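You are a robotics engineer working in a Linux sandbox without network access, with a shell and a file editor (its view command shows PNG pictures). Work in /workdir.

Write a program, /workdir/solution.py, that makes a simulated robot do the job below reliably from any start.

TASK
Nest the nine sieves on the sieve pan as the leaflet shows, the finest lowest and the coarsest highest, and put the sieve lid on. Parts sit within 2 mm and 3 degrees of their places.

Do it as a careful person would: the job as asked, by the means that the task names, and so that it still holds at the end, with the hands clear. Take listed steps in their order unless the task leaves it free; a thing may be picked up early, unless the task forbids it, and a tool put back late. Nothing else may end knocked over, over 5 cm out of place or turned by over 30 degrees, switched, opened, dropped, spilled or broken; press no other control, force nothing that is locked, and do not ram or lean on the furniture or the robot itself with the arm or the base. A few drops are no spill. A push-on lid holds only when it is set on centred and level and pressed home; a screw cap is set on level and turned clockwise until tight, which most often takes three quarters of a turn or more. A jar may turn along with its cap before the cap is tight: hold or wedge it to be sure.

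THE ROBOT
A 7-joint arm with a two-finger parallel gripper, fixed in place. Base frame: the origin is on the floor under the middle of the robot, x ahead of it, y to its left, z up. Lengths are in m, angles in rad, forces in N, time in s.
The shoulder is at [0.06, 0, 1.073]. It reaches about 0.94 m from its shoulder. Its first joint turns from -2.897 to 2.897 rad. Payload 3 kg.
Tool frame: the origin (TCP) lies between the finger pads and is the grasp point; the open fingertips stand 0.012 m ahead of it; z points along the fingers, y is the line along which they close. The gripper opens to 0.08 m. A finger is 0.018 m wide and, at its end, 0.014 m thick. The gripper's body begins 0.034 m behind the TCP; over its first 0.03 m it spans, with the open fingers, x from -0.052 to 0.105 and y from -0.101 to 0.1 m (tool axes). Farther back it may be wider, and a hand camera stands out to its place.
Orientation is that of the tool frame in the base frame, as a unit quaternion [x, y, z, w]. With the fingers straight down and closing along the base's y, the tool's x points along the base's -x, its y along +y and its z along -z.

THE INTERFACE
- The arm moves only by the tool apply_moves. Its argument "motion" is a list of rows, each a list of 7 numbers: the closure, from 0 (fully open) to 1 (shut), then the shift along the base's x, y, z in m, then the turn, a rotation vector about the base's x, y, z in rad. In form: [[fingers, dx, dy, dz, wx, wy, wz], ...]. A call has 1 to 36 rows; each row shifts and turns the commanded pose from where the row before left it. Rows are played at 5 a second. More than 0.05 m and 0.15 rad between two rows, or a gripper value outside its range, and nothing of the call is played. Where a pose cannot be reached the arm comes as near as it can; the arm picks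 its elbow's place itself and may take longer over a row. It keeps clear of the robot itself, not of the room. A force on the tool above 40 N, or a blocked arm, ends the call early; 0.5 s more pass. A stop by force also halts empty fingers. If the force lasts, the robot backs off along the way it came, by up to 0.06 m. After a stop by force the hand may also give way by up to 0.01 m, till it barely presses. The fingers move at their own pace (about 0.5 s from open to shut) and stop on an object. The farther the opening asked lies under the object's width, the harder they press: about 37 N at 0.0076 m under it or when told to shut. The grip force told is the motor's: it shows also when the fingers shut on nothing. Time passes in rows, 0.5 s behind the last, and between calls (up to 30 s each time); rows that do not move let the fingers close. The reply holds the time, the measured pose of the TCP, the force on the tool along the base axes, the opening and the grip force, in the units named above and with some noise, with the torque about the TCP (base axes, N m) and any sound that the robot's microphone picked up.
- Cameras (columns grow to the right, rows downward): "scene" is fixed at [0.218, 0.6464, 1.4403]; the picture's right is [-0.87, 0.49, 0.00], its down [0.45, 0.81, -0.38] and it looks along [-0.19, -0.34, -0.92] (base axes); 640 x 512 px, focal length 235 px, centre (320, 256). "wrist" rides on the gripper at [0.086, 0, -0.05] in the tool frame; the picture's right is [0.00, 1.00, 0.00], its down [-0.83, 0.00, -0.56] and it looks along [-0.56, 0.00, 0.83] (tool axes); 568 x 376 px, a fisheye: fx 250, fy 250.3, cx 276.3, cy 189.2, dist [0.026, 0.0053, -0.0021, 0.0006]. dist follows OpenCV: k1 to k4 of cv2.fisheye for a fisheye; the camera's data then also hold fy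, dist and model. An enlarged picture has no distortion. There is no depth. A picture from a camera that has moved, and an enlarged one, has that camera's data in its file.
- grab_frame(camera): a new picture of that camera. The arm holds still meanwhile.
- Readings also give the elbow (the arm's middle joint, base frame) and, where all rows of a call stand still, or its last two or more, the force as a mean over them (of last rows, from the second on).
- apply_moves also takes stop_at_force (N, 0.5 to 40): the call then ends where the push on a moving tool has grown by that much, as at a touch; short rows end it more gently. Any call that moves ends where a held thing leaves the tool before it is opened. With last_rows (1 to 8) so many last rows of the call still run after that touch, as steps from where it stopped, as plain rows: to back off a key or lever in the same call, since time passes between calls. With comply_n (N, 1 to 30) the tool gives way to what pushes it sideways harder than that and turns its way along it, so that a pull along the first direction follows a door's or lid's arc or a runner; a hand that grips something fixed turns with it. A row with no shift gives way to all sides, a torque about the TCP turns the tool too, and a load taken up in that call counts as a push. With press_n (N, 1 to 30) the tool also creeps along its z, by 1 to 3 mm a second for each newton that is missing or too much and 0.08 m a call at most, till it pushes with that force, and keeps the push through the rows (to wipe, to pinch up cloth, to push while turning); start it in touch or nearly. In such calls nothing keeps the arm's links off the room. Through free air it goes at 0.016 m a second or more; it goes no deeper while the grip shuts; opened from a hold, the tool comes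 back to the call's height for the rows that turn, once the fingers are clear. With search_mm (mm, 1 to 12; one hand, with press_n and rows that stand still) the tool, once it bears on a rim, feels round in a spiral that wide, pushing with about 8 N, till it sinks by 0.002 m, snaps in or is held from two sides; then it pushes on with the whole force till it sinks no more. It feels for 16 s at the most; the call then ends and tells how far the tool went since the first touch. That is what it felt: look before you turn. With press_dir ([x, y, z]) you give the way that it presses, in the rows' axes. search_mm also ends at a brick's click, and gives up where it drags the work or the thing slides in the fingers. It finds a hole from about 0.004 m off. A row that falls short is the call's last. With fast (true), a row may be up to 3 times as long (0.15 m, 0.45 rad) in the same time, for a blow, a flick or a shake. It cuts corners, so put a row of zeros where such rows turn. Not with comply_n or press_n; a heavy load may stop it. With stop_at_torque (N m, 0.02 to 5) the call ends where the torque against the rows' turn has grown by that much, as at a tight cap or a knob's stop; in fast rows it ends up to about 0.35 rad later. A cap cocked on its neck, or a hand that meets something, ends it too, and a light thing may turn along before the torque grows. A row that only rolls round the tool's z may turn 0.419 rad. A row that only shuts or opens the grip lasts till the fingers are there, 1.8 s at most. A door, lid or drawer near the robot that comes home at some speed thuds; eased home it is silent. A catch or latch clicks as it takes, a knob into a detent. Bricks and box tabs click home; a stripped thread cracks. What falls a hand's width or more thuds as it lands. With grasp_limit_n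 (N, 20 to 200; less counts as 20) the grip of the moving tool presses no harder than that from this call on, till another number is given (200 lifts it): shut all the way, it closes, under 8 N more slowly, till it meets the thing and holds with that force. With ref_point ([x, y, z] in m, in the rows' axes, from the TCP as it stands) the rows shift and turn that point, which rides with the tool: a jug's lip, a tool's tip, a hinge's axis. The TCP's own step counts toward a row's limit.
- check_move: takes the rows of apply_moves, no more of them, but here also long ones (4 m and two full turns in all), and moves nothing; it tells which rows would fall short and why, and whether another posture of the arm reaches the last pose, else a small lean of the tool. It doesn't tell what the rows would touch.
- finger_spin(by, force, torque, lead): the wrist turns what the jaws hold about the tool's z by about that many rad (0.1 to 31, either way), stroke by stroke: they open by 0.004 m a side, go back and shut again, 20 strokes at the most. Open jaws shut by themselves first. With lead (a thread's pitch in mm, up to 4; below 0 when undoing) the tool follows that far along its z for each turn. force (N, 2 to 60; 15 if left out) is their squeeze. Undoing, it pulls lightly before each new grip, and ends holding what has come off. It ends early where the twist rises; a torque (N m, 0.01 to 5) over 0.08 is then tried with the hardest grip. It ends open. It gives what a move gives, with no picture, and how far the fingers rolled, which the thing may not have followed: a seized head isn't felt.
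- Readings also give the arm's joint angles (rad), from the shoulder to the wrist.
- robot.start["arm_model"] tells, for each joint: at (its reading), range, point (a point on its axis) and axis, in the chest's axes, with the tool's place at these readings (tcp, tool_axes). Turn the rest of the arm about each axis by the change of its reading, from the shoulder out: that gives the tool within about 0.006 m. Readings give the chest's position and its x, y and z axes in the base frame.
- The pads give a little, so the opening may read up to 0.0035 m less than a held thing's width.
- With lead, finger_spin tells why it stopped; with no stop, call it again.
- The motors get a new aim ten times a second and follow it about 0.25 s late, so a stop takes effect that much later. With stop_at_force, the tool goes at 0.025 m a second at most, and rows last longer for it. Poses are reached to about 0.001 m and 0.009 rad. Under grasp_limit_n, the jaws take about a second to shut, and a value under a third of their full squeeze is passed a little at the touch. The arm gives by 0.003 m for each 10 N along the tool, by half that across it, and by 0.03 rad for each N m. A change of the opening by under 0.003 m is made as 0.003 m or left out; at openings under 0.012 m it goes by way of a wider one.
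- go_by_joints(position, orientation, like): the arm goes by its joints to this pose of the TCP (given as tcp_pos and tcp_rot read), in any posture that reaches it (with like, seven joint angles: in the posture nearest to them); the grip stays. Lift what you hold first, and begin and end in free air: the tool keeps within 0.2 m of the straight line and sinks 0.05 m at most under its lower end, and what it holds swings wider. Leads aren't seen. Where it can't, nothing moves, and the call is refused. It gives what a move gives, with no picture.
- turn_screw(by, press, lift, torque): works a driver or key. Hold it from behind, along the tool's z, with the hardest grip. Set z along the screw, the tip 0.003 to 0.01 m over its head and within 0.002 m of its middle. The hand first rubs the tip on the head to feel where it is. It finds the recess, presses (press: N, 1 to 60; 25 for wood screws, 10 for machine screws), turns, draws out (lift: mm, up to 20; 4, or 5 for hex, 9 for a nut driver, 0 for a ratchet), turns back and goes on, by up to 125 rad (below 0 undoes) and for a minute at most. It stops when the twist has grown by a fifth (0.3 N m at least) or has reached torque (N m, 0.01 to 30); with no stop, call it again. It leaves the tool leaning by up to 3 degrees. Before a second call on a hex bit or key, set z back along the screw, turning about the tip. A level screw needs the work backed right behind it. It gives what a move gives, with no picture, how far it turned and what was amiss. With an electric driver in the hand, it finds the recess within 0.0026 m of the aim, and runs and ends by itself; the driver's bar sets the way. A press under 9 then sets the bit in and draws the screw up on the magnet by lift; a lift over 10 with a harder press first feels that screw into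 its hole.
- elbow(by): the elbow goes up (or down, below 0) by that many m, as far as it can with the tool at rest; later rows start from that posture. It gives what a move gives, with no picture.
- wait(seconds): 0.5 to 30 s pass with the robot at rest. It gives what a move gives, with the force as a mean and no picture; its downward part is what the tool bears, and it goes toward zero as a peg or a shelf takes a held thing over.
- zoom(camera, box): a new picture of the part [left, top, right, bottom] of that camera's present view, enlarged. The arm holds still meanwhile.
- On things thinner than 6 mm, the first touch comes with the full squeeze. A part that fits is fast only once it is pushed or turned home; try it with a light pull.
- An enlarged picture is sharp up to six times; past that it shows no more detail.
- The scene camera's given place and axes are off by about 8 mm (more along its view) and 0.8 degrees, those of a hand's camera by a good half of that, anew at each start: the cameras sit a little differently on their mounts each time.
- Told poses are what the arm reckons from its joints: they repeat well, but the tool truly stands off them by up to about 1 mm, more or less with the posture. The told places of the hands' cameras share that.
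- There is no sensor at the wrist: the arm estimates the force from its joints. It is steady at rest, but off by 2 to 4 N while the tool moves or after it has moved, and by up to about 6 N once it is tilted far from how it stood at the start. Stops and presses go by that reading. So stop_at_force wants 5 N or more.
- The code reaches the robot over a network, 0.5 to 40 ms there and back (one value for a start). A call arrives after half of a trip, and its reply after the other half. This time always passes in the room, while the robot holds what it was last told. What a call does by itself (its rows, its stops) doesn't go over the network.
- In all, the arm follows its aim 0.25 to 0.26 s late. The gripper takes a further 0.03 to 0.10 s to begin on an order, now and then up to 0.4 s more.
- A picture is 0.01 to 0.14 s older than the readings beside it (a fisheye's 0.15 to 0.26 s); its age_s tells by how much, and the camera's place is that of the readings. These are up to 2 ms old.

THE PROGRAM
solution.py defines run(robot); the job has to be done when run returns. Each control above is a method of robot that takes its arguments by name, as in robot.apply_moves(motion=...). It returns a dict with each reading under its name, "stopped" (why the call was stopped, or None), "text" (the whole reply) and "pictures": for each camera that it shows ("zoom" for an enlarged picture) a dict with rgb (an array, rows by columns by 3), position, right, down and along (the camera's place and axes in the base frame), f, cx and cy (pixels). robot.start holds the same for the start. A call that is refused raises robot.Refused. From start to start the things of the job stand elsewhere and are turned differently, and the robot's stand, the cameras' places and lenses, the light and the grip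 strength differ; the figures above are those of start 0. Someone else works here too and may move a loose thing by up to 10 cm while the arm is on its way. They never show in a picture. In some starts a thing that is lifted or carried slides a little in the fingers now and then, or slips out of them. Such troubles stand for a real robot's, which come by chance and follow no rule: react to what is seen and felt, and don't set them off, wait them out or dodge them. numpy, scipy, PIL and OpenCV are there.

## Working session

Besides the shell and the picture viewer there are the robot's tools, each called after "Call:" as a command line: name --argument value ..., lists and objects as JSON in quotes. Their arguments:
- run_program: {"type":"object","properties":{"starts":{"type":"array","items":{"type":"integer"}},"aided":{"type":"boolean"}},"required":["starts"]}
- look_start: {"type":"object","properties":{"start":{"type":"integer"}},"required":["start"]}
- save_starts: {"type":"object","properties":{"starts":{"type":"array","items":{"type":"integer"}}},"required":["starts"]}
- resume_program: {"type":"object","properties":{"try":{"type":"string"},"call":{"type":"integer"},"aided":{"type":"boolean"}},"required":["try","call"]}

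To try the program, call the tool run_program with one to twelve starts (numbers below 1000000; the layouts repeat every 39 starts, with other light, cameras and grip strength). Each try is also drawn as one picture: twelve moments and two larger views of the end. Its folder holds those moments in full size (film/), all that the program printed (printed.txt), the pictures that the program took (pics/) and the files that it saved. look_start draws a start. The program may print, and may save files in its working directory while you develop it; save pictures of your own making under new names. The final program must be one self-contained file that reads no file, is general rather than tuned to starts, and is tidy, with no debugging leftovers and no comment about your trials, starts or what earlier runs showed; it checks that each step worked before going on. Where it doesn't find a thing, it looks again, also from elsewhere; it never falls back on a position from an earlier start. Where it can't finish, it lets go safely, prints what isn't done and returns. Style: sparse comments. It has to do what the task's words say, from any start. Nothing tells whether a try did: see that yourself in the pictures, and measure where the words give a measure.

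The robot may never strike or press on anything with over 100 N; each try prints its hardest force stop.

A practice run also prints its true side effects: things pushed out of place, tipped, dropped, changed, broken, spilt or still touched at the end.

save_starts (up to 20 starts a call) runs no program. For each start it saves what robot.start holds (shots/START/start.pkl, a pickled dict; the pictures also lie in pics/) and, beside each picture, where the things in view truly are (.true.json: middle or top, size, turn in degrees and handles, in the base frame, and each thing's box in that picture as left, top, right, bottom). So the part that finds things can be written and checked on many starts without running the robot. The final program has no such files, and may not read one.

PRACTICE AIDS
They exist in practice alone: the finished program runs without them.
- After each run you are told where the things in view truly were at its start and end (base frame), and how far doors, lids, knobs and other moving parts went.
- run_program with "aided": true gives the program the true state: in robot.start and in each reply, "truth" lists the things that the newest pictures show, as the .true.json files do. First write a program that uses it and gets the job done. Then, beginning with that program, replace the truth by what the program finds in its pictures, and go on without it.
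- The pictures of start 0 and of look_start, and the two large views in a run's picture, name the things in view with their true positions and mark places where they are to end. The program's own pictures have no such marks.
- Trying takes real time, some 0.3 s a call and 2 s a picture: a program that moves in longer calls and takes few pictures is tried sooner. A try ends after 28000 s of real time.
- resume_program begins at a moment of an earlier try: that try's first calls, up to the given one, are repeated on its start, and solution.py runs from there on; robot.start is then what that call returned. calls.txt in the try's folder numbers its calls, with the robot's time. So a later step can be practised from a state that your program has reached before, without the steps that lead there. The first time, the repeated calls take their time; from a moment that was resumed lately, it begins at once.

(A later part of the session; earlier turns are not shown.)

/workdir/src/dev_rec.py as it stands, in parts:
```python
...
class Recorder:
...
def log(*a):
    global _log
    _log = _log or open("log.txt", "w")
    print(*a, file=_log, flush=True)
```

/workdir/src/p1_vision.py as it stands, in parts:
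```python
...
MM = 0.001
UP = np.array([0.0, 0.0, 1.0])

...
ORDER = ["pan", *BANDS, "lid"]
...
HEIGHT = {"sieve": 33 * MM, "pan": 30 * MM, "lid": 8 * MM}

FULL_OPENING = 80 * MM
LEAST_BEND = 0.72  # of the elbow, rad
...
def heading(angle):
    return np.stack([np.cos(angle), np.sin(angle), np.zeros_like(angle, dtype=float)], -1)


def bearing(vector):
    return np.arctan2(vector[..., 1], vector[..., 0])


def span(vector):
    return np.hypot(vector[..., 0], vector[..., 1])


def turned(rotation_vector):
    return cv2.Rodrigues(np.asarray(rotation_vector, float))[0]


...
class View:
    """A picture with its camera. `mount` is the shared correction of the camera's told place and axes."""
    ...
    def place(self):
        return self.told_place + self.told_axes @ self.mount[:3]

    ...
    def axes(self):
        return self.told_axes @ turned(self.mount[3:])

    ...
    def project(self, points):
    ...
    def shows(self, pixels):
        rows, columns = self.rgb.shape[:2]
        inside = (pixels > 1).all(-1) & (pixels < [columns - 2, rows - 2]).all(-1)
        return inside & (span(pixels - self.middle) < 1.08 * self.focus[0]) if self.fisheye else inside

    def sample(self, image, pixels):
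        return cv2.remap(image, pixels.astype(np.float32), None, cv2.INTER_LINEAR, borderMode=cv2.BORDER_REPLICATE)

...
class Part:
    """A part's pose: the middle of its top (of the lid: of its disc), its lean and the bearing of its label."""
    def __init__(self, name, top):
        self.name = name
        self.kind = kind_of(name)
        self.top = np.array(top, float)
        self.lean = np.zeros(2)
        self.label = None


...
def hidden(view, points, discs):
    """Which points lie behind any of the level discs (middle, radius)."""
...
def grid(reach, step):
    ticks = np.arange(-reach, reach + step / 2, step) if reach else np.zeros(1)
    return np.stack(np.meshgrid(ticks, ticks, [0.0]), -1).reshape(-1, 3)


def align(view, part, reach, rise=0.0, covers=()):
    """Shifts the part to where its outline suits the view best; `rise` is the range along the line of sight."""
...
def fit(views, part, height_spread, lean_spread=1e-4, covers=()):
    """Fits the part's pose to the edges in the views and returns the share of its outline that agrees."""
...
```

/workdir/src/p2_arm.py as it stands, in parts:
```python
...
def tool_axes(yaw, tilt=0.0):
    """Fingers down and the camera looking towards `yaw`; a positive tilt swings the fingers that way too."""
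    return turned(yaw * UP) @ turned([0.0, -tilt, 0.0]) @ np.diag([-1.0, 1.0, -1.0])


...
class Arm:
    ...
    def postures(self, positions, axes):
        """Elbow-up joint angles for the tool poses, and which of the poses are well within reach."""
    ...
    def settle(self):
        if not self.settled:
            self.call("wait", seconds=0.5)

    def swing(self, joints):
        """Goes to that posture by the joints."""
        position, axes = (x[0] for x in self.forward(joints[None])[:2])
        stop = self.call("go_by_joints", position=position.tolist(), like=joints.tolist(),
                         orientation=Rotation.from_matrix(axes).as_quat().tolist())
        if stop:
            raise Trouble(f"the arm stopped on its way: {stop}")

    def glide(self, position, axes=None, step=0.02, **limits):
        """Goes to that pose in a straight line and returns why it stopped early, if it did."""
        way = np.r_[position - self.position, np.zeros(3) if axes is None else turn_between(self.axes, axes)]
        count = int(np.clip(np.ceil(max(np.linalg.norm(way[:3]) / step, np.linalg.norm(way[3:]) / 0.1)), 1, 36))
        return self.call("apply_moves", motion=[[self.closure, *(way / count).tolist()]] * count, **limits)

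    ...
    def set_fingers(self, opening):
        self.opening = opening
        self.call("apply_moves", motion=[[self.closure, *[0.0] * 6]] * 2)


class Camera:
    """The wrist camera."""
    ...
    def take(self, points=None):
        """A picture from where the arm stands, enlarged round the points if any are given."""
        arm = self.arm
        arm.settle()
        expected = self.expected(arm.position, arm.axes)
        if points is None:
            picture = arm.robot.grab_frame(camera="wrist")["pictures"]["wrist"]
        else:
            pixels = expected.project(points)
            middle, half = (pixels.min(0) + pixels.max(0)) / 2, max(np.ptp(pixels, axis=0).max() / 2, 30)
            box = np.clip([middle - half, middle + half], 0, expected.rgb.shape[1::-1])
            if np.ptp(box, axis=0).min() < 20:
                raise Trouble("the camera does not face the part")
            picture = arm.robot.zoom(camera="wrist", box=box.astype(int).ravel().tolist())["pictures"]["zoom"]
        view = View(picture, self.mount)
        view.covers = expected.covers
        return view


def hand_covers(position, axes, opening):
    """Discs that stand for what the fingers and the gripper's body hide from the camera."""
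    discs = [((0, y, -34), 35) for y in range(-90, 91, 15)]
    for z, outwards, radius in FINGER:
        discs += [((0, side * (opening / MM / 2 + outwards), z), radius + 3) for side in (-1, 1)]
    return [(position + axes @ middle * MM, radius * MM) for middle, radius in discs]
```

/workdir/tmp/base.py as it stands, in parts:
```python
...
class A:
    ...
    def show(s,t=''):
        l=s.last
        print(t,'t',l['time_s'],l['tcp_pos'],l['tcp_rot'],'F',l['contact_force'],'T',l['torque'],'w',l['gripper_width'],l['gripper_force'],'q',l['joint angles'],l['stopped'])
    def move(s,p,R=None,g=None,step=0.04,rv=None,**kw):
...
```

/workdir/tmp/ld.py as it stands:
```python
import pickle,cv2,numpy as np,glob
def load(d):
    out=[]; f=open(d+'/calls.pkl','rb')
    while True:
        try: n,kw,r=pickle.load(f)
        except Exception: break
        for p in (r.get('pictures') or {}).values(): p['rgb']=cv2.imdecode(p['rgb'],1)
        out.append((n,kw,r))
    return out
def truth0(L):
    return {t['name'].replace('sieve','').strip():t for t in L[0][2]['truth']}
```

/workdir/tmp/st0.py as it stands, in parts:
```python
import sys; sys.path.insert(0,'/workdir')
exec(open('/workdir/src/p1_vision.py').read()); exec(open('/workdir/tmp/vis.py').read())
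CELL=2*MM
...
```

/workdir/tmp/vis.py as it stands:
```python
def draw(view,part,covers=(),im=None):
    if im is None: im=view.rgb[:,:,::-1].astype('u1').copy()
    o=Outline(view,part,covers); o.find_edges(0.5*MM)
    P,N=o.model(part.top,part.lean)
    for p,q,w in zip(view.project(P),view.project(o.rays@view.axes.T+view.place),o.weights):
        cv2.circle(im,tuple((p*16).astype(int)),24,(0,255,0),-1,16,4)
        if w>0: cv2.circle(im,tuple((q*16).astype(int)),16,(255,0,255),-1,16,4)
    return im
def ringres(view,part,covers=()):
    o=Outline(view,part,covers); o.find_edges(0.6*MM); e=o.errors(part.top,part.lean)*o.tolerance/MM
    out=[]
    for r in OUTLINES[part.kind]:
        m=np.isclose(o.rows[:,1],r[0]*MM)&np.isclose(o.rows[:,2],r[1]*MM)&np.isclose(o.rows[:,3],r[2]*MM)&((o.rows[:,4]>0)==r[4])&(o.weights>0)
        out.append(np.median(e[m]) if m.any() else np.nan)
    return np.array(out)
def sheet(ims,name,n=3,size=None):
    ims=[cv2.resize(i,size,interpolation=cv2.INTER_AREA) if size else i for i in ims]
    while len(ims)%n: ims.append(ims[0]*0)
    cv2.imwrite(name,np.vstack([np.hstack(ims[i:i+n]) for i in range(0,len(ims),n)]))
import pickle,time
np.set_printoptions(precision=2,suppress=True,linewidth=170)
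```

View /workdir/tmp/a.jpg

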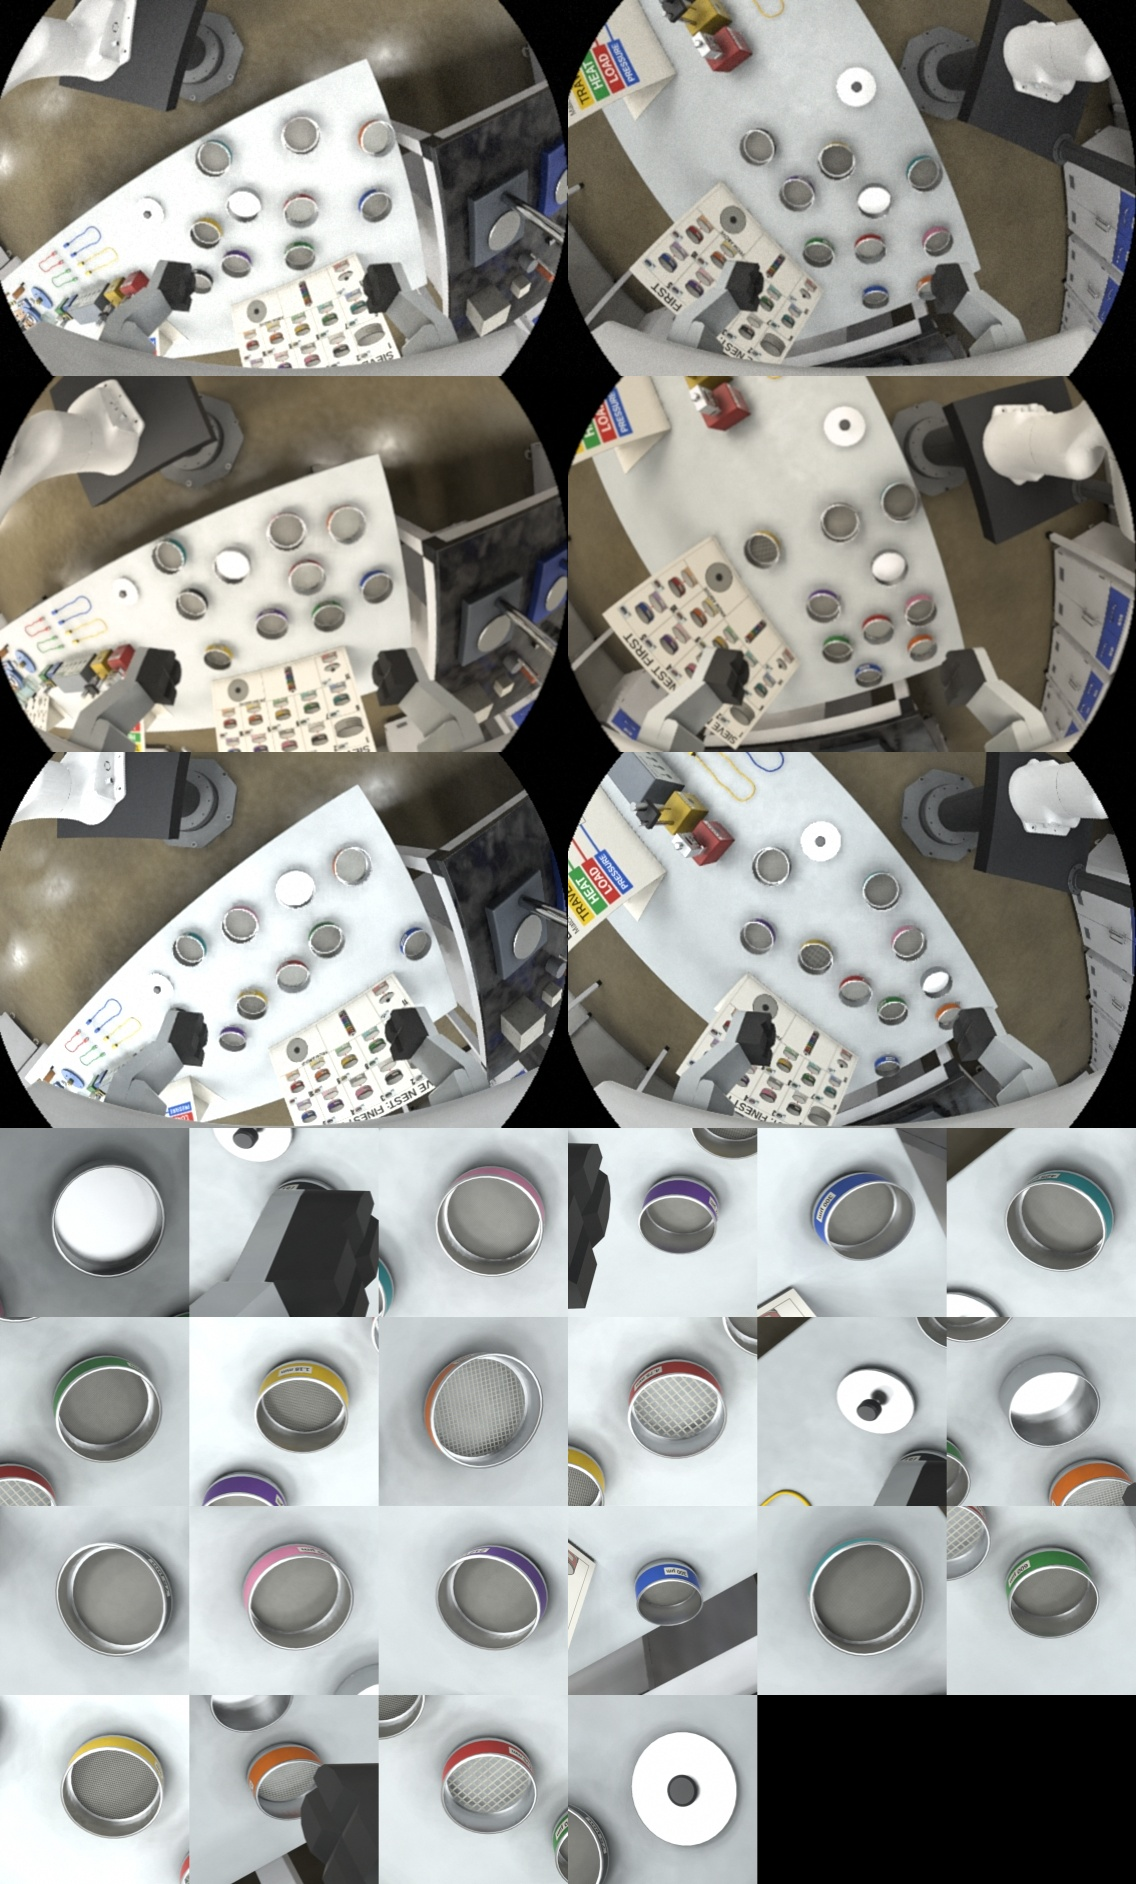

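```bash
cd /workdir; cat > src/p1b_sight.py <<'EOF'


def from_above(view, middle, reach, height):
    """The picture as a map of the level plane at that height: colours, which cells show, and their places."""
    places = grid(reach, CELL).reshape(2 * round(reach / CELL) + 1, -1, 3) + [middle[0], middle[1], height]
    pixels = view.project(places)
    shown = view.shows(pixels) & ((places - view.place) @ view.axes[:, 2] > 0)
    coarse = hidden(view, places[::4, ::4], view.covers).astype(np.uint8)
    shown &= cv2.resize(coarse, shown.shape[::-1], interpolation=cv2.INTER_NEAREST) == 0
    return view.sample(view.rgb, pixels), shown, places


def find_rims(view, middle, reach, height):
    """Middles of the level circles of the parts' size at that height, and their scores, the clearest first."""
    colours, shown, places = from_above(view, middle, reach, height)
    colours = cv2.GaussianBlur(colours, (0, 0), 0.7)
    slope = (cv2.Sobel(colours, -1, 1, 0) + 1j * cv2.Sobel(colours, -1, 0, 1)) / 8
    way = ndimage.gaussian_filter((slope * slope).mean(2), 0.6)
    way *= shown / (ndimage.gaussian_filter((abs(slope) ** 2).mean(2), 0.6) + 9)
    around = grid(24 * CELL, CELL).reshape(49, 49, 3)
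    ring = np.exp(-0.5 * ((span(around) - 39 * MM) / (1.3 * MM)) ** 2)
    ring = ring / ring.sum() * np.exp(2j * bearing(around))
    score = sum(cv2.filter2D(side(way).astype(np.float32), -1, side(ring).astype(np.float32)) for side in (np.real, np.imag))
    peaks = (score == cv2.dilate(score, np.ones((45, 45), np.uint8))) & (score > 0.3)
    order = np.argsort(-score[peaks])
    return places[peaks][order], score[peaks][order]


def tall_points(views, middle, bench):
    """Points of things that stand higher than the sieves, by the parallax between views from one height."""
    maps = [from_above(view, middle, 0.9, bench) for view in views]
    smooth = [cv2.GaussianBlur(colours, (0, 0), 0.7) for colours, _, _ in maps]
    details = [colours - cv2.GaussianBlur(colours, (0, 0), 4) for colours in smooth]
    parallaxes, costs = np.arange(-0.7, 2.4, 0.025), []
    for parallax in parallaxes:
        cost = 0
        for view, detail in zip(views[1:], details[1:]):
            x, y, _ = (view.place - views[0].place) * parallax / CELL
            moved = cv2.warpAffine(detail, np.float32([[1, 0, x], [0, 1, y]]), detail.shape[:2])
            cost = cost + cv2.transform(cv2.absdiff(moved, details[0]), np.ones((1, 3)))
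        costs.append(cv2.convertScaleAbs(cv2.blur(cost, (7, 7)), alpha=2))
    best, least, rival = np.argmin(costs, 0), np.min(costs, 0), np.full(cost.shape, 255)
    for index, cost in enumerate(costs):
        rival = np.where(abs(best - index) > 4, np.minimum(rival, cost), rival)
    share = parallaxes[best] / (1 + parallaxes[best])
    points = maps[0][2] + (views[0].place - maps[0][2]) * share[..., None]
    sure = (rival > 1.35 * least + 12) & (points[..., 2] > bench + 0.05) & ndimage.binary_erosion(maps[0][1], iterations=4)
    patches, _ = ndimage.label(sure)
    return points[sure & (np.bincount(patches.ravel())[patches] >= 25)]


def unroll(view, part, depths, covers=()):
    """The side of the part that faces the camera: bearings a degree apart, colours, and which columns show."""
    towards = view.place - part.top
    angles = np.radians(np.round(np.degrees(bearing(towards))) + np.arange(-80, 81))
    outwards = heading(angles) @ turned([*part.lean, 0.0]).T
    axis = turned([*part.lean, 0.0])[:, 2]
    points = part.top + 39.2 * MM * outwards - np.reshape(depths, (-1, 1, 1)) * MM * axis
    pixels, sight = view.project(points), view.place - points[-1]
    facing = (sight * outwards).sum(1) / np.linalg.norm(sight, axis=1)
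    shown = (view.shows(pixels) & ~hidden(view, points, [*covers, *view.covers])).all(0)
    return angles, view.sample(view.rgb, pixels), facing * shown


def appearance(view, part):
    """The colour of the part's side and the brightness of a lid's knob, as shares of the bench's."""
    _, colours, facing = unroll(view, part, [7, 10, 13, 16, 19, 20.5])
    if (facing > 0.12).sum() < 30:
        return None
    around = part.top - HEIGHT["sieve"] * UP + heading(np.linspace(0, 2 * np.pi, 90)) * [[[0.055]], [[0.065]]]
    pixels = view.project(around)
    bench = view.sample(view.rgb, pixels)[view.shows(pixels) & ~hidden(view, around, [(part.top, 0.042), *view.covers])]
    bench = bench[bench.sum(1) >= np.median(bench.sum(1))].mean(0)
    return np.median(colours[:, facing > max(0.12, 0.6 * facing.max())], (0, 1)) / bench
EOF
sed -i 's/^UP = np.array(\[0.0, 0.0, 1.0\])/UP = np.array([0.0, 0.0, 1.0])\nCELL = 2 * MM/' src/p1_vision.py
cat > tmp/env.py <<'EOF'
import sys,os
for f in ('src/p1_vision.py','src/p1b_sight.py','src/p2_arm.py','tmp/vis.py','tmp/ld.py'): exec(open('/workdir/'+f).read())
def views(L,mount):
    out=[]; last=L[0][2]
    for n,k,r in L[1:]:
        if n in('grab_frame','zoom'):
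            v=View(list(r['pictures'].values())[0],mount); v.covers=hand_covers(np.array(last['tcp_pos']),Rotation.from_quat(last['tcp_rot']).as_matrix(),last['gripper_width']); v.kind=n; v.reading=last; v.truth=r.get('truth'); out.append(v)
        elif 'tcp_pos' in r: last=r
    return out
EOF
cat > tmp/st1.py <<'EOF'
exec(open('/workdir/tmp/env.py').read())
ims=[]
for s in (15,27,20,0,5,8):
    L=load(f'/workdir/runs/009_start{s}'); T=truth0(L); V=[v for v in views(L,np.zeros(6)) if v.kind=='grab_frame']
    C=np.array([T[n]['centre'] for n in ORDER]); mid=C.mean(0)
    t0=time.time(); X=np.vstack([tall_points([V[k+2],V[k],V[k+1]],mid,0.74) for k in (0,3)]); print(s,len(X),time.time()-t0)
    im=from_above(V[5],mid,0.6,0.74)[0]
    out=(im[:,:,::-1]*0.7).astype('u1').copy()
    X=X[np.argsort(X[:,2])]; X=X[(abs(X-mid)[:,:2]<0.6).all(1)]
    ij=((X[:,:2]-(mid[:2]-0.6))/CELL).astype(int); col=cv2.applyColorMap(np.clip((X[:,2]-0.74)/0.35*255,0,255).astype('u1')[:,None],cv2.COLORMAP_JET)[:,0]
    out[ij[:,1],ij[:,0]]=col
    for c in C: cv2.circle(out,tuple(((c[:2]-(mid[:2]-0.6))/CELL).astype(int)),20,(255,255,255),1)
    ims.append(out[::-1].copy())
    for v in V[2::3]:
        P,S=find_rims(v,mid,0.7,0.772); D=span(P[:,None]-C[None]).min(1)
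        print('  true',S[D<0.04],'false',S[D>=0.04][:4],'err',np.median(D[D<0.04])*1000)
sheet(ims,'/workdir/tmp/a.jpg',3)
EOF
python tmp/st1.py
```

```text
15 65339 4.4790143966674805
  true [0.93 0.89 0.87 0.86 0.85 0.84 0.81 0.79 0.73 0.51] false [0.51 0.47 0.44 0.44] err 8.072029549894854
  true [0.94 0.85 0.85 0.84 0.83 0.83 0.82 0.81 0.8  0.73] false [0.85 0.82 0.54 0.53] err 7.552926399571532
27 56243 4.720643758773804
  true [0.88 0.88 0.88 0.86 0.84 0.83 0.78 0.76 0.72 0.72] false [0.45 0.45 0.44 0.4 ] err 3.5452509423024745
  true [0.89 0.88 0.84 0.84 0.83 0.82 0.8  0.79 0.78 0.51 0.33] false [0.63 0.54 0.48 0.41] err 4.409793758413046
20 79546 4.488109350204468
  true [0.93 0.93 0.93 0.91 0.86 0.85 0.85 0.8  0.79 0.79 0.47] false [0.49 0.46 0.44 0.42] err 7.604370209360411
  true [0.95 0.9  0.86 0.85 0.84 0.82 0.8  0.77 0.77 0.76 0.54] false [0.87 0.86 0.82 0.55] err 7.090909090909971
0 55744 4.488453149795532
  true [0.94 0.91 0.89 0.88 0.84 0.84 0.83 0.81 0.77] false [0.55 0.51 0.48 0.46] err 12.676848162648627
  true [0.9  0.9  0.89 0.87 0.87 0.82 0.82 0.81 0.8 ] false [0.69 0.57 0.55 0.51] err 12.209263520067738
5 56370 4.166224479675293
  true [0.91 0.91 0.88 0.88 0.87 0.85 0.82 0.8  0.76 0.64] false [0.57 0.5  0.46 0.46] err 4.44873910797168
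  true [0.93 0.91 0.9  0.9  0.86 0.84 0.84 0.83 0.79 0.78] false [0.58 0.55 0.47 0.44] err 6.837455386676161
8 95841 4.340356826782227
  true [0.92 0.88 0.87 0.87 0.87 0.84 0.83 0.8  0.77 0.45 0.37] false [0.6  0.45 0.45 0.45] err 5.216787903782231
  true [0.9  0.9  0.9  0.86 0.86 0.85 0.83 0.83 0.82 0.79 0.49] false [0.87 0.83 0.82 0.58] err 4.556350576779815
```

View /workdir/tmp/a.jpg

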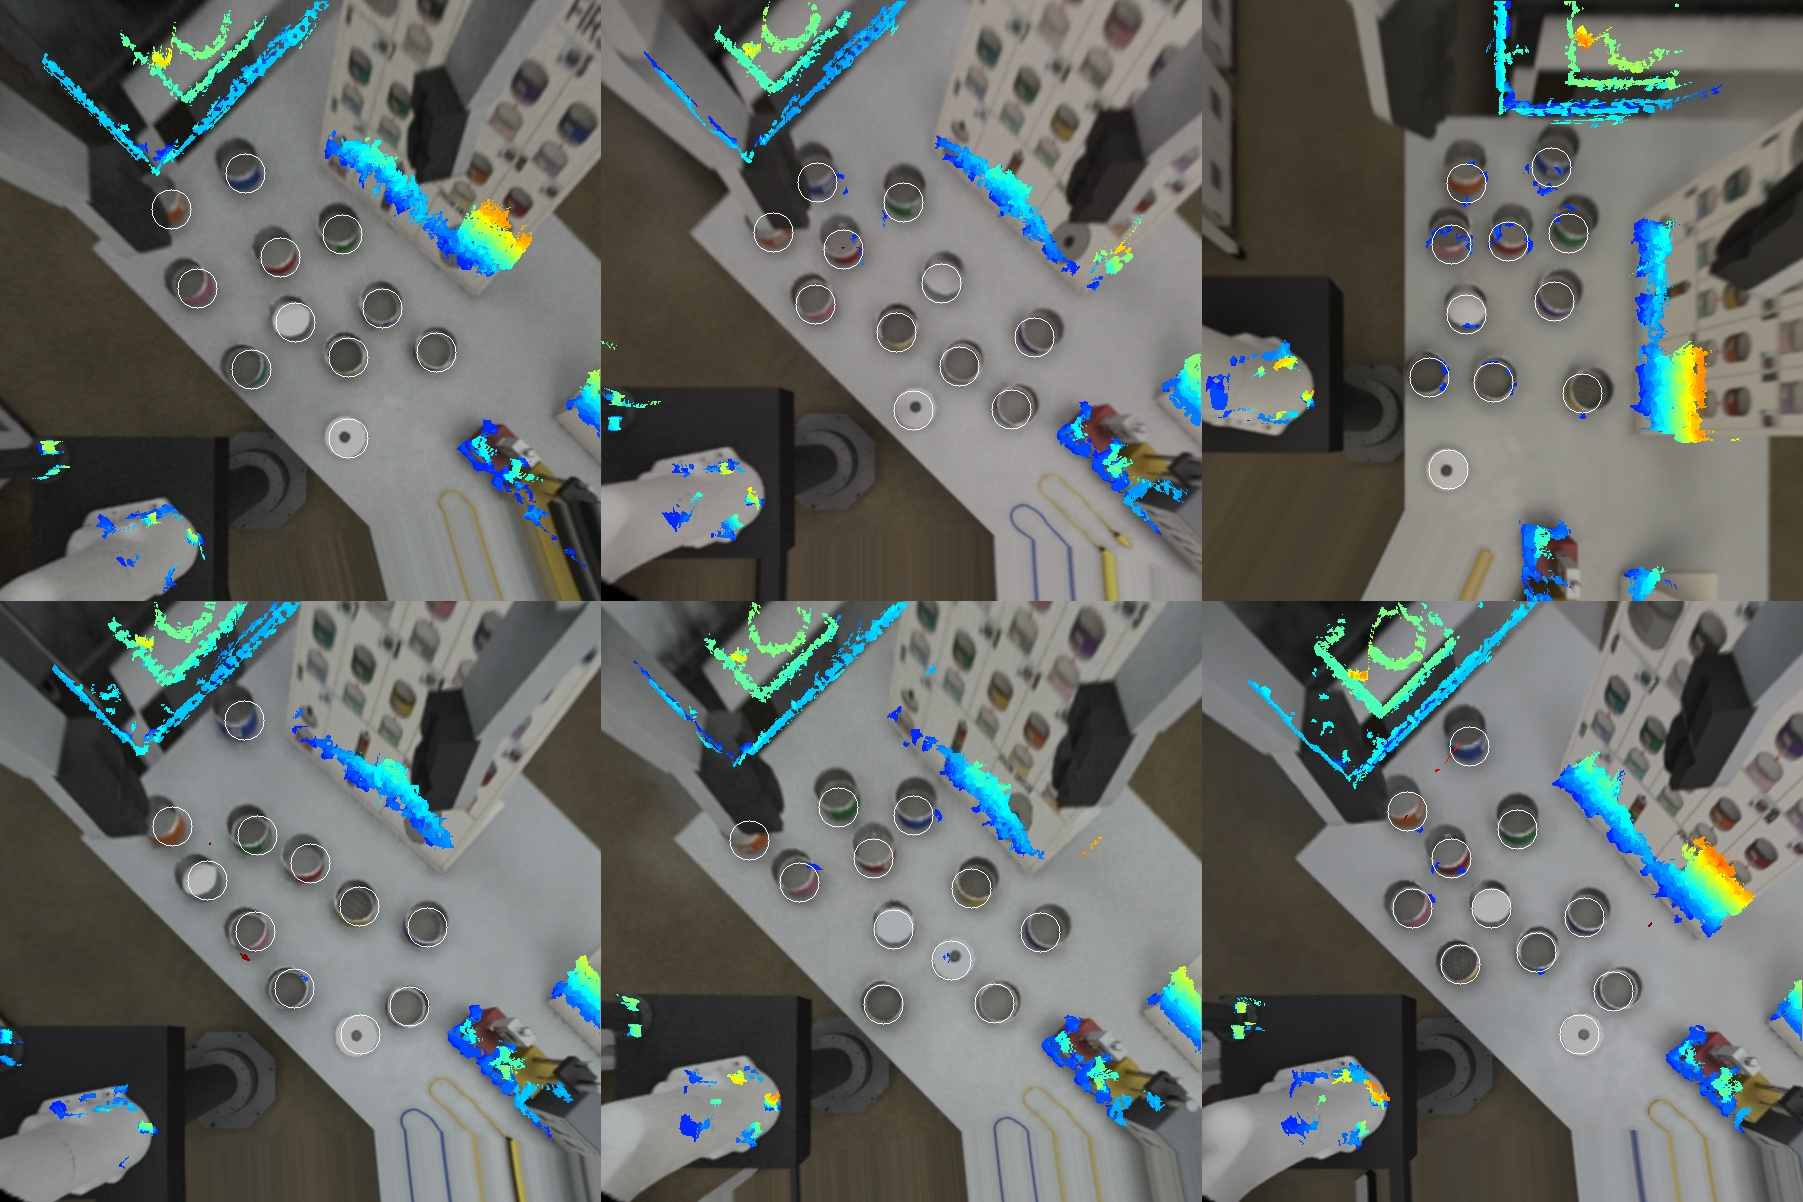

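```bash
cd /workdir; cat > tmp/id0.py <<'EOF'
exec(open('/workdir/tmp/env.py').read())
ims=[]
for s in (15,20,0):
    L=load(f'/workdir/runs/009_start{s}'); T=truth0(L); V=views(L,np.zeros(6))
    C=np.array([T[n]['centre'] for n in ORDER]); mid=C.mean(0)
    k=0
    for v in V:
        if v.kind=='grab_frame':
            k=0; w=v; P=None; continue
        n=ORDER[k]; c=C[k]; k+=1
        if P is None:
            P,S=find_rims(w,mid,0.6,0.773); P2,S2=find_rims(w,mid,0.6,0.748)
        d=span(P-c); j=d.argmin(); d2=span(P2-c); j2=d2.argmin()
        if min(d[j],d2[j2])>0.04: print(s,n,'not found'); continue
        p=P[j] if d[j]<0.04 else w.place+(P2[j2]-w.place)*(0.773-w.place[2])/(0.748-w.place[2])
        t0=time.time()
        rim=Part('pan',p); a=align(v,rim,6*MM,15*MM)
        lid=Part('lid',w.place+(p-w.place)*(0.748-w.place[2])/(0.773-w.place[2])); b=align(v,lid,8*MM,15*MM)
        col=appearance(v,rim)
        part=lid if n=='lid' else Part(n,rim.top); a2=align(v,part,2.5*MM,10*MM)
        sup=fit([v],part,10*MM)
        print(s,'%-7s'%n,'S %.2f %.2f rim %.2f lid %.2f own %.2f sup %.2f'%(S[j]*(d[j]<.04),S2[j2]*(d2[j2]<.04),a,b,a2,sup),col,(part.top-[c[0],c[1],0.74+HEIGHT[part.kind]])*1000,'%.1fs'%(time.time()-t0))
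        if n in('lid','pan'): ims.append(draw(v,part))
sheet(ims,'/workdir/tmp/a.jpg',4,(440,440))
EOF
python tmp/id0.py
```

```text
15 pan     S 0.85 0.82 rim 0.66 lid 0.42 own 0.66 sup 0.58 [0.59 0.6  0.61] [-6.61  6.95  5.71] 0.1s
15 black   S 0.50 0.53 rim 0.46 lid 0.34 own 0.33 sup 0.49 [0.74 0.74 0.74] [ -7.01   5.75 -25.79] 0.1s
15 pink    S 0.72 0.74 rim 0.70 lid 0.50 own 0.46 sup 0.92 [0.61 0.58 0.56] [-0.19  5.05  3.42] 0.1s
15 purple  S 0.84 0.89 rim 0.66 lid 0.49 own 0.39 sup 0.74 [0.36 0.26 0.49] [-4.34  4.78 -0.7 ] 0.1s
15 blue    S 0.93 0.94 rim 0.67 lid 0.45 own 0.48 sup 0.77 [0.25 0.33 0.6 ] [-1.04  0.81  6.  ] 0.1s
15 teal    S 0.79 0.83 rim 0.74 lid 0.51 own 0.52 sup 0.76 [0.27 0.5  0.51] [  0.93   6.22 -11.36] 0.1s
15 green   S 0.88 0.92 rim 0.64 lid 0.48 own 0.42 sup 0.78 [0.25 0.45 0.27] [-4.33  3.31  2.55] 0.1s
15 yellow  S 0.86 0.88 rim 0.70 lid 0.52 own 0.50 sup 0.91 [0.7  0.59 0.19] [-5.17  7.09 -0.72] 0.1s
15 orange  S 0.81 0.76 rim 0.68 lid 0.48 own 0.64 sup 0.76 [0.8  0.46 0.29] [0.9  3.08 6.42] 0.1s
15 red     S 0.87 0.82 rim 0.66 lid 0.44 own 0.55 sup 0.84 [0.6  0.29 0.28] [-2.15  4.56  2.87] 0.1s
15 lid     S 0.00 0.47 rim 0.38 lid 0.63 own 0.73 sup 0.79 [0.94 0.94 0.94] [-0.99  7.36 -6.38] 0.1s
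15 pan     S 0.83 0.87 rim 0.62 lid 0.41 own 0.64 sup 0.85 [0.61 0.62 0.62] [-5.26 -3.26  6.41] 0.1s
15 black   S 0.84 0.84 rim 0.66 lid 0.42 own 0.66 sup 0.91 [0.36 0.36 0.36] [-10.87  -1.53  -0.51] 0.1s
15 pink    S 0.80 0.82 rim 0.70 lid 0.46 own 0.46 sup 0.72 [0.9  0.56 0.68] [-2.68 -2.69  4.85] 0.1s
15 purple  S 0.85 0.88 rim 0.68 lid 0.44 own 0.47 sup 0.99 [0.5  0.39 0.6 ] [-8.02 -3.23  0.53] 0.1s
15 blue    S 0.83 0.84 rim 0.70 lid 0.50 own 0.53 sup 0.73 [0.26 0.39 0.74] [-3.47 -7.    3.41] 0.1s
15 teal    S 0.81 0.83 rim 0.66 lid 0.46 own 0.53 sup 0.82 [0.29 0.66 0.67] [-4.69 -0.4   5.62] 0.1s
15 green   S 0.86 0.90 rim 0.69 lid 0.48 own 0.39 sup 0.83 [0.32 0.59 0.33] [-7.15 -4.53  0.97] 0.1s
15 yellow  S 0.73 0.78 rim 0.74 lid 0.52 own 0.57 sup 0.86 [0.89 0.78 0.41] [-8.24 -0.85  2.48] 0.1s
15 orange not found
15 red     S 0.83 0.80 rim 0.66 lid 0.46 own 0.52 sup 0.76 [0.74 0.26 0.25] [-4.85 -3.26  2.71] 0.1s
15 lid     S 0.93 0.95 rim 0.61 lid 0.78 own 0.80 sup 0.96 None [-8.46  1.25 -3.82] 0.1s
20 pan     S 0.85 0.82 rim 0.67 lid 0.40 own 0.66 sup 0.79 [0.55 0.56 0.56] [-4.45  7.33 15.76] 0.1s
20 black   S 0.80 0.78 rim 0.72 lid 0.52 own 0.57 sup 0.80 [0.2 0.2 0.2] [-4.31  8.22 15.68] 0.1s
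20 pink    S 0.79 0.79 rim 0.72 lid 0.49 own 0.48 sup 0.93 [0.7  0.55 0.59] [-3.96  4.71 17.63] 0.1s
20 purple  S 0.92 0.91 rim 0.66 lid 0.48 own 0.42 sup 0.94 [0.37 0.26 0.49] [-6.87  6.75 17.19] 0.1s
20 blue    S 0.93 0.92 rim 0.67 lid 0.44 own 0.46 sup 0.77 [0.24 0.33 0.6 ] [-6.79  2.47 18.05] 0.1s
20 teal    S 0.79 0.77 rim 0.73 lid 0.51 own 0.42 sup 0.86 [0.19 0.44 0.45] [-2.35  8.01 14.5 ] 0.1s
20 green   S 0.92 0.92 rim 0.68 lid 0.44 own 0.39 sup 0.87 [0.28 0.46 0.28] [-7.02  4.06 18.12] 0.1s
20 yellow  S 0.93 0.93 rim 0.69 lid 0.49 own 0.54 sup 0.75 [0.71 0.59 0.2 ] [-7.14  9.67 16.5 ] 0.1s
20 orange  S 0.85 0.86 rim 0.73 lid 0.49 own 0.59 sup 0.95 [0.79 0.51 0.35] [-4.22  2.36 17.76] 0.1s
20 red     S 0.86 0.79 rim 0.63 lid 0.39 own 0.51 sup 0.94 [0.58 0.3  0.29] [-4.87  4.85 17.69] 0.1s
20 lid     S 0.47 0.47 rim 0.66 lid 0.71 own 0.70 sup 0.76 [0.75 0.75 0.75] [-2.19  8.07 12.52] 0.1s
20 pan     S 0.84 0.86 rim 0.64 lid 0.39 own 0.63 sup 0.70 [0.67 0.67 0.67] [-2.66 -8.55 25.95] 0.1s
20 black   S 0.75 0.79 rim 0.73 lid 0.50 own 0.59 sup 0.79 [0.46 0.46 0.45] [-2.1   0.22  5.02] 0.1s
20 pink    S 0.80 0.81 rim 0.69 lid 0.46 own 0.47 sup 0.88 [0.98 0.6  0.72] [-1.9  -5.48 18.09] 0.1s
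20 purple  S 0.81 0.82 rim 0.69 lid 0.48 own 0.44 sup 0.92 [0.48 0.33 0.66] [-4.95 -3.47 17.17] 0.1s
20 blue    S 0.77 0.00 rim 0.70 lid 0.49 own 0.51 sup 0.78 [0.26 0.39 0.74] [-4.58 -6.75 16.54] 0.1s
20 teal    S 0.77 0.75 rim 0.64 lid 0.45 own 0.46 sup 0.65 [0.48 0.78 0.78] [-1.53 -0.57 13.63] 0.1s
20 green   S 0.86 0.86 rim 0.70 lid 0.48 own 0.41 sup 0.69 [0.3  0.59 0.31] [-4.04 -4.96 15.64] 0.1s
20 yellow  S 0.89 0.89 rim 0.65 lid 0.47 own 0.57 sup 0.93 [0.76 0.65 0.27] [-5.31 -0.54 15.85] 0.1s
20 orange  S 0.53 0.54 rim 0.74 lid 0.49 own 0.64 sup 0.73 [0.92 0.47 0.19] [-2.04 -6.1  16.31] 0.1s
20 red     S 0.85 0.78 rim 0.73 lid 0.49 own 0.51 sup 0.75 [0.82 0.27 0.25] [-2.76 -4.9  17.19] 0.1s
20 lid     S 0.95 0.93 rim 0.56 lid 0.78 own 0.78 sup 0.96 None [-2.02  1.87 14.08] 0.1s
0 pan     S 0.83 0.75 rim 0.76 lid 0.52 own 0.77 sup 0.83 None [-8.74  8.61  3.97] 0.1s
0 black not found
0 pink    S 0.77 0.80 rim 0.67 lid 0.50 own 0.52 sup 0.76 [0.71 0.47 0.56] [-7.48  9.14 -4.27] 0.1s
0 purple  S 0.89 0.91 rim 0.72 lid 0.49 own 0.43 sup 0.73 [0.37 0.26 0.5 ] [-15.44  10.81   4.18] 0.1s
0 blue    S 0.94 0.94 rim 0.74 lid 0.45 own 0.58 sup 0.95 [0.25 0.33 0.59] [-12.29   2.57   6.85] 0.1s
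0 teal    S 0.81 0.83 rim 0.73 lid 0.49 own 0.44 sup 0.95 [0.21 0.46 0.48] [-12.43  12.72   7.8 ] 0.1s
0 green   S 0.84 0.83 rim 0.71 lid 0.50 own 0.42 sup 0.92 [0.3  0.46 0.31] [-11.15   7.11   6.33] 0.1s
0 yellow  S 0.91 0.92 rim 0.72 lid 0.53 own 0.63 sup 0.92 [0.72 0.6  0.23] [-14.65   9.64   6.  ] 0.1s
0 orange  S 0.84 0.82 rim 0.75 lid 0.49 own 0.60 sup 0.87 [0.78 0.49 0.35] [-8.95  5.88  7.94] 0.1s
0 red     S 0.88 0.83 rim 0.65 lid 0.45 own 0.57 sup 0.98 [0.53 0.39 0.38] [-13.33   8.6    6.05] 0.1s
0 lid     S 0.00 0.35 rim 0.43 lid 0.62 own 0.66 sup 0.74 [0.92 0.92 0.92] [-11.3   12.05   4.36] 0.1s
0 pan     S 0.87 0.87 rim 0.68 lid 0.42 own 0.69 sup 0.73 [0.69 0.69 0.7 ] [ -1.56 -18.24  17.14] 0.1s
0 black   S 0.81 0.83 rim 0.71 lid 0.50 own 0.68 sup 0.89 [0.43 0.43 0.42] [-14.08  -4.64   8.12] 0.1s
0 pink    S 0.80 0.80 rim 0.41 lid 0.43 own 0.11 sup 0.15 [0.78 0.78 0.78] [  2.57 -22.7   10.45] 0.1s
0 purple  S 0.89 0.89 rim 0.67 lid 0.51 own 0.40 sup 0.95 [0.39 0.3  0.51] [-15.    -7.08   6.86] 0.1s
0 blue    S 0.00 0.65 rim 0.44 lid 0.32 own 0.08 sup 0.11 [0.91 0.91 0.91] [  2.77 -51.61   6.71] 0.1s
0 teal    S 0.81 0.88 rim 0.73 lid 0.49 own 0.58 sup 0.78 [0.41 0.69 0.7 ] [-11.72  -4.34  -4.49] 0.1s
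0 green   S 0.83 0.81 rim 0.74 lid 0.52 own 0.47 sup 0.89 [0.28 0.54 0.3 ] [ -9.71 -10.86   5.02] 0.1s
0 yellow  S 0.90 0.90 rim 0.70 lid 0.51 own 0.62 sup 0.95 [0.79 0.68 0.27] [-12.84  -8.36   6.35] 0.1s
0 orange not found
0 red     S 0.87 0.83 rim 0.65 lid 0.47 own 0.60 sup 0.98 [0.74 0.28 0.26] [-11.84  -9.56   5.98] 0.1s
0 lid     S 0.90 0.87 rim 0.73 lid 0.83 own 0.83 sup 0.84 None [-11.7   -4.2    2.31] 0.1s
```

View /workdir/tmp/a.jpg

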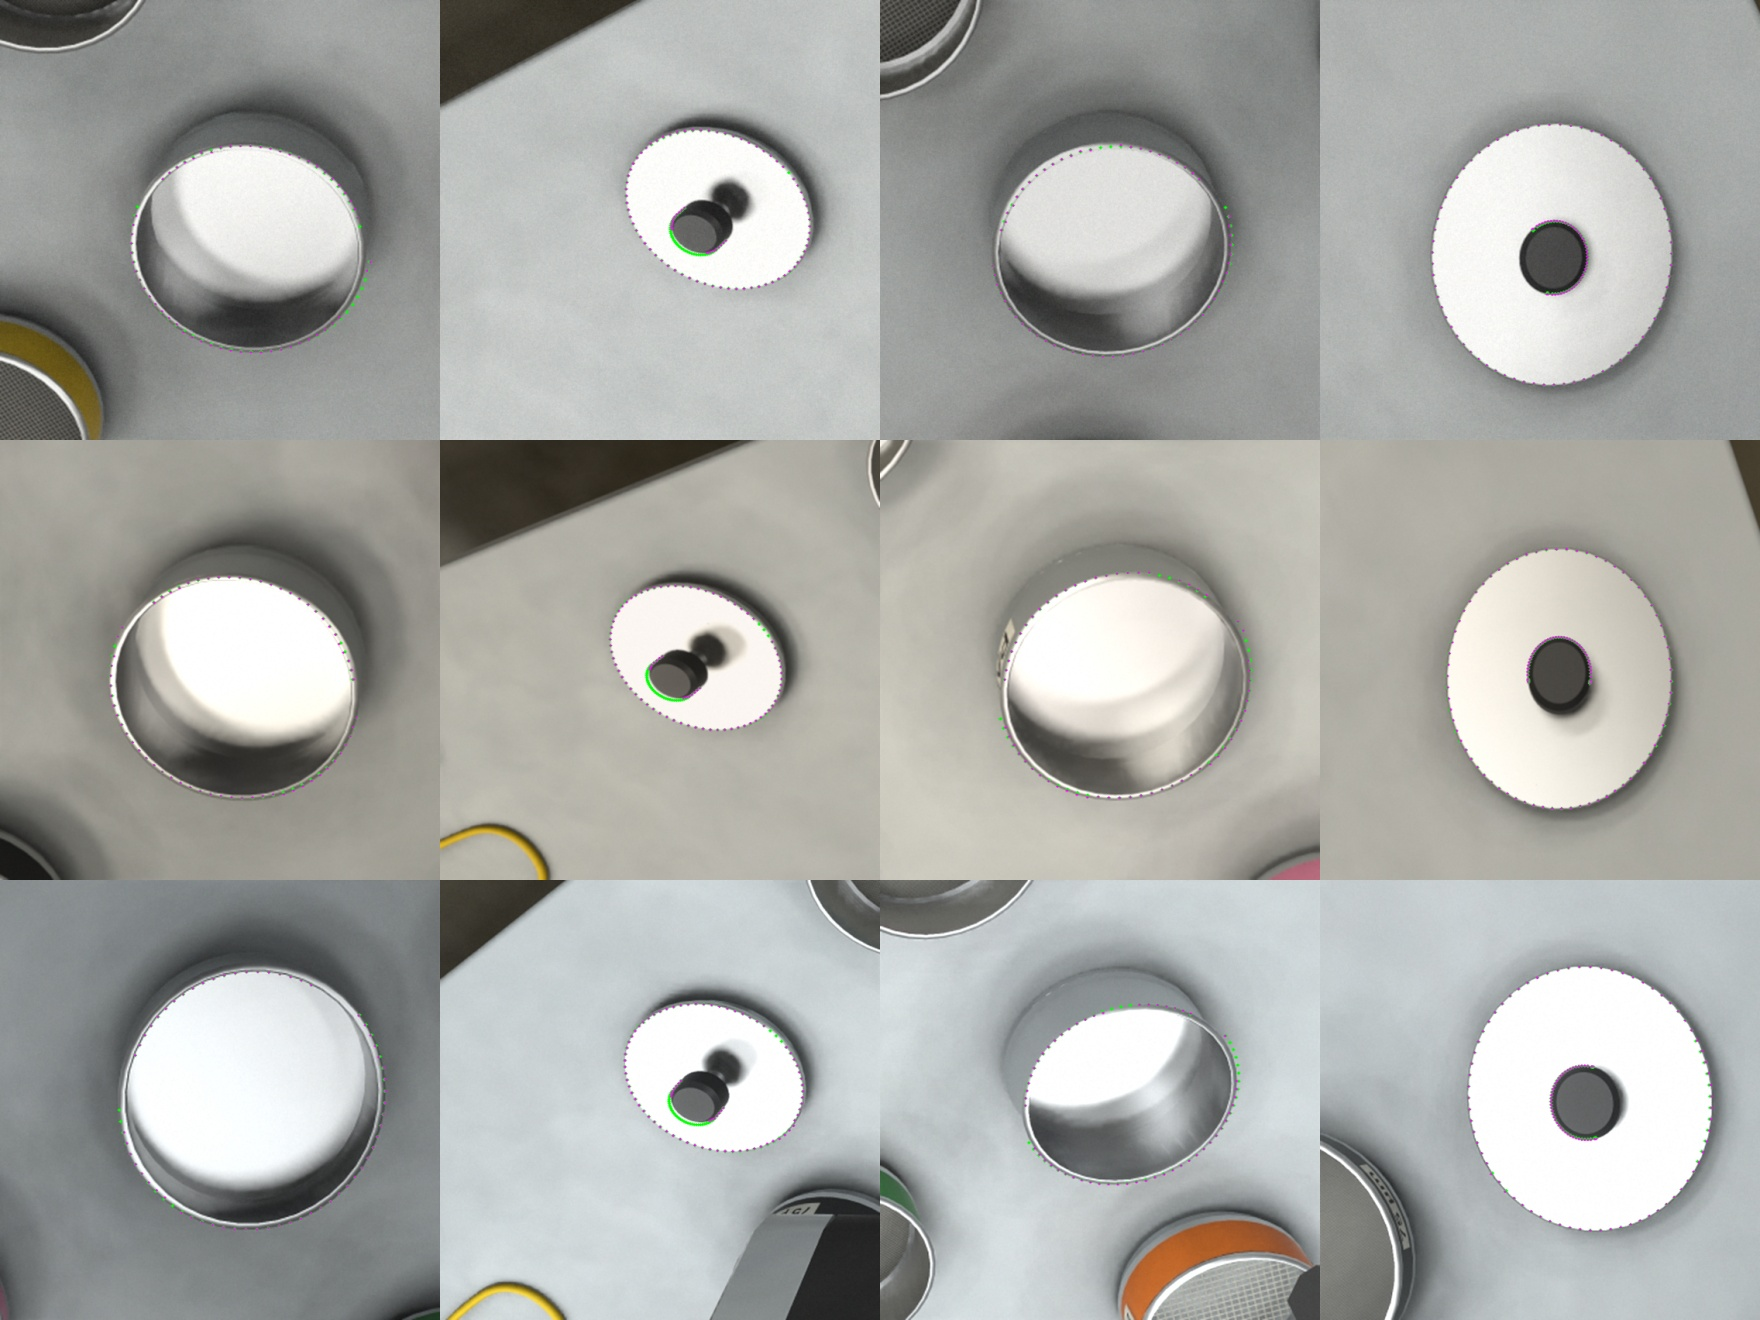

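```bash
cd /workdir; python - <<'EOF'
p='/workdir/src/p1b_sight.py'; s=open(p).read()
s+='''

def read_label(view, part, covers=()):
    """Notes which bearings of the part's side the view shows, and the label's if it is among them."""
    angles, colours, facing = unroll(view, part, [6, 20.3, *np.arange(9, 17.5, 0.5)], covers)
    white, readable = colours.min(2), facing > READABLE
    if part.kind == "pan":
        # The pan's label hardly differs from the metal, so there its lettering counts.
        ground = np.minimum(white[0], white[1])
        mark, half = 1 - np.sort(white[2:], 0)[2] / np.maximum(ground, 1), 19.5
        mark = ndimage.grey_closing(mark, 9)
    else:
        inside = np.sort(white[2:], 0)[-3]
        mark, half = 1 - np.minimum(white[0], white[1]) / np.maximum(inside, 1), 21.0
    part.seen[np.round(np.degrees(angles[readable])).astype(int) % 360] = True
    runs, _ = ndimage.label(readable & (mark > 0.14))
    sizes = np.bincount(runs[runs > 0], minlength=2)
    run = np.flatnonzero(runs == max(sizes.argmax(), 1))
    if len(run) < 9 or np.median(mark[run]) < 0.2:
        return False
    level = np.median(mark[run]) / 2
    strong = run[mark[run] > level]
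    ends = []
    for end, way in ((strong[0], -1), (strong[-1], 1)):
        while 2 < end < len(mark) - 3 and readable[end + way] and mark[end + way] > level:
            end += way
        if 2 < end < len(mark) - 3 and readable[end + 2 * way]:
            edge = end + way * (mark[end] - level) / (mark[end] - mark[end + way])
            ends.append((edge - way * half, facing[end]))
    if not ends or len(strong) > 2 * half + 5 or abs(ends[0][0] - ends[-1][0]) > 5:
        return False
    middles, weights = np.transpose(ends)
    part.label = angles[0] + np.radians(np.average(middles, weights=weights**2))
    part.label_quality = weights.sum() / 2
    return True
'''
open(p,'w').write(s)
p='/workdir/src/p1_vision.py'; s=open(p).read()
s=s.replace("        self.label = None\n","        self.label, self.label_quality = None, 0.0\n        self.seen = np.zeros(360, bool)\n")
s=s.replace('FULL_OPENING = 80','READABLE = 0.17  # least cosine between a wall\'s normal and the line of sight\n\nFULL_OPENING = 80')
open(p,'w').write(s)
EOF
cat tmp/fit3.py; python - <<'EOF'
import pickle
D=pickle.load(open('/workdir/tmp/close.pkl','rb')); print(type(D),len(D)); d=D[0]; print(type(d), d.keys() if isinstance(d,dict) else [type(x) for x in d])
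EOF
cat > tmp/e1.py <<'EOF'


def run(robot):
    robot = Recorder(robot)
    arm = Arm(robot); cam = Camera(arm)
    T = robot.truth
    C = {n: np.array(t["centre"]) for n, t in T.items() if "sieve" in n and "leaf" not in n}
    mid = np.mean(list(C.values()), 0)
    az, r = bearing(mid - arm.shoulder), span(mid - arm.shoulder)
    arm.glide(arm.position * [1, 1, 0] + 1.2 * UP, step=0.04)
    def ring(c): return np.vstack([c + 0.062 * heading(np.linspace(0, 6.28, 12)) + dz * UP for dz in (-0.02, 0.02)])
    for back, side, turn, tilt in ((0.12, 0.17, -0.75, -0.2), (0.05, 0, 0, 0.2), (0.12, -0.17, 0.75, -0.2)):
        p = mid - heading(az) * min(back, r - 0.36) + side * heading(az + np.pi / 2); p[2] = 1.2
        yaw = az + turn
        R = tool_axes(yaw, tilt)
        q, ok = arm.postures(p, R); log("station", p, q, ok)
        arm.swing(q[0])
        for d in (0.05 * heading(yaw + np.pi / 2), 0.05 * heading(yaw + np.pi), 0 * UP):
            arm.glide(p + d, R, 0.04); cam.take()
        for n, c in C.items():
            try: cam.take(ring(c))
            except Trouble as e: log(n, e); cam.take(ring(mid))
    for n, rels in (("sieve pan", (-1.5, 0, 1.5, 3)), ("sieve lid", (0, 1.2))):
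        c = C[n]
        q, ok = arm.postures(c * [1, 1, 0] + 1.05 * UP, tool_axes(bearing(c - arm.shoulder))); arm.swing(q[0])
        for rel in rels:
            yaw = bearing(c - arm.shoulder) + rel
            q, ok = arm.postures(c * [1, 1, 0] + 0.85 * UP, tool_axes(yaw)); arm.swing(q[0]); cam.take(ring(c))
        if n == "sieve pan":
            arm.set_fingers(0.0)
            arm.glide(c * [1, 1, 0] + 0.765 * UP)
            stop = arm.glide(c * [1, 1, 0] + 0.745 * UP, step=0.001, stop_at_force=6)
            log("touch", stop, arm.position * 1000, arm.reading["contact_force"]); arm.settle(); log(arm.position * 1000, arm.reading["contact_force"])
            arm.glide(c * [1, 1, 0] + 0.85 * UP); arm.set_fingers(0.08)
            q, ok = arm.postures(c * [1, 1, 0] + 1.05 * UP, tool_axes(yaw)); arm.swing(q[0])
EOF
cat src/p1_vision.py src/p1b_sight.py src/p2_arm.py src/dev_rec.py tmp/e1.py > solution.py
```

```text
exec(open('src/p1_vision.py').read()); exec(open('tmp/vis.py').read())
ALL=pickle.load(open('tmp/obs.pkl','rb'))
for s,obs in ALL.items():
    def res(x,raw=False):
        out=[]
        for tag,fe,pl,ax,top0,m,R,name in obs:
            q=(top0-pl-ax@x[:3]*MM)@(ax@turned(x[3:6]/57.3))
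            m2=m*[1,1,1+x[6]/100]
            e=(m2-q)/MM; u=q/np.linalg.norm(q); r=np.linalg.norm(q)
            out.append(e@ax.T if raw else (e-u*(e@u)*(1-1/(1+(r/0.2)**2*2)))/(1+r*2))
        return np.array(out) if raw else np.concatenate(out)
    x=least_squares(res,np.zeros(7),loss='soft_l1').x
    r=res(x,True); print(s,len(obs),x)
    if s in (10,17):
        for o,e in zip(obs,r):
            if not o[1]: print('  ',o[0],e,'tool',e@o[6])
<class 'dict'> 8Traceback (most recent call last):
  File "<stdin>", line 2, in <module>
KeyError: 0
```

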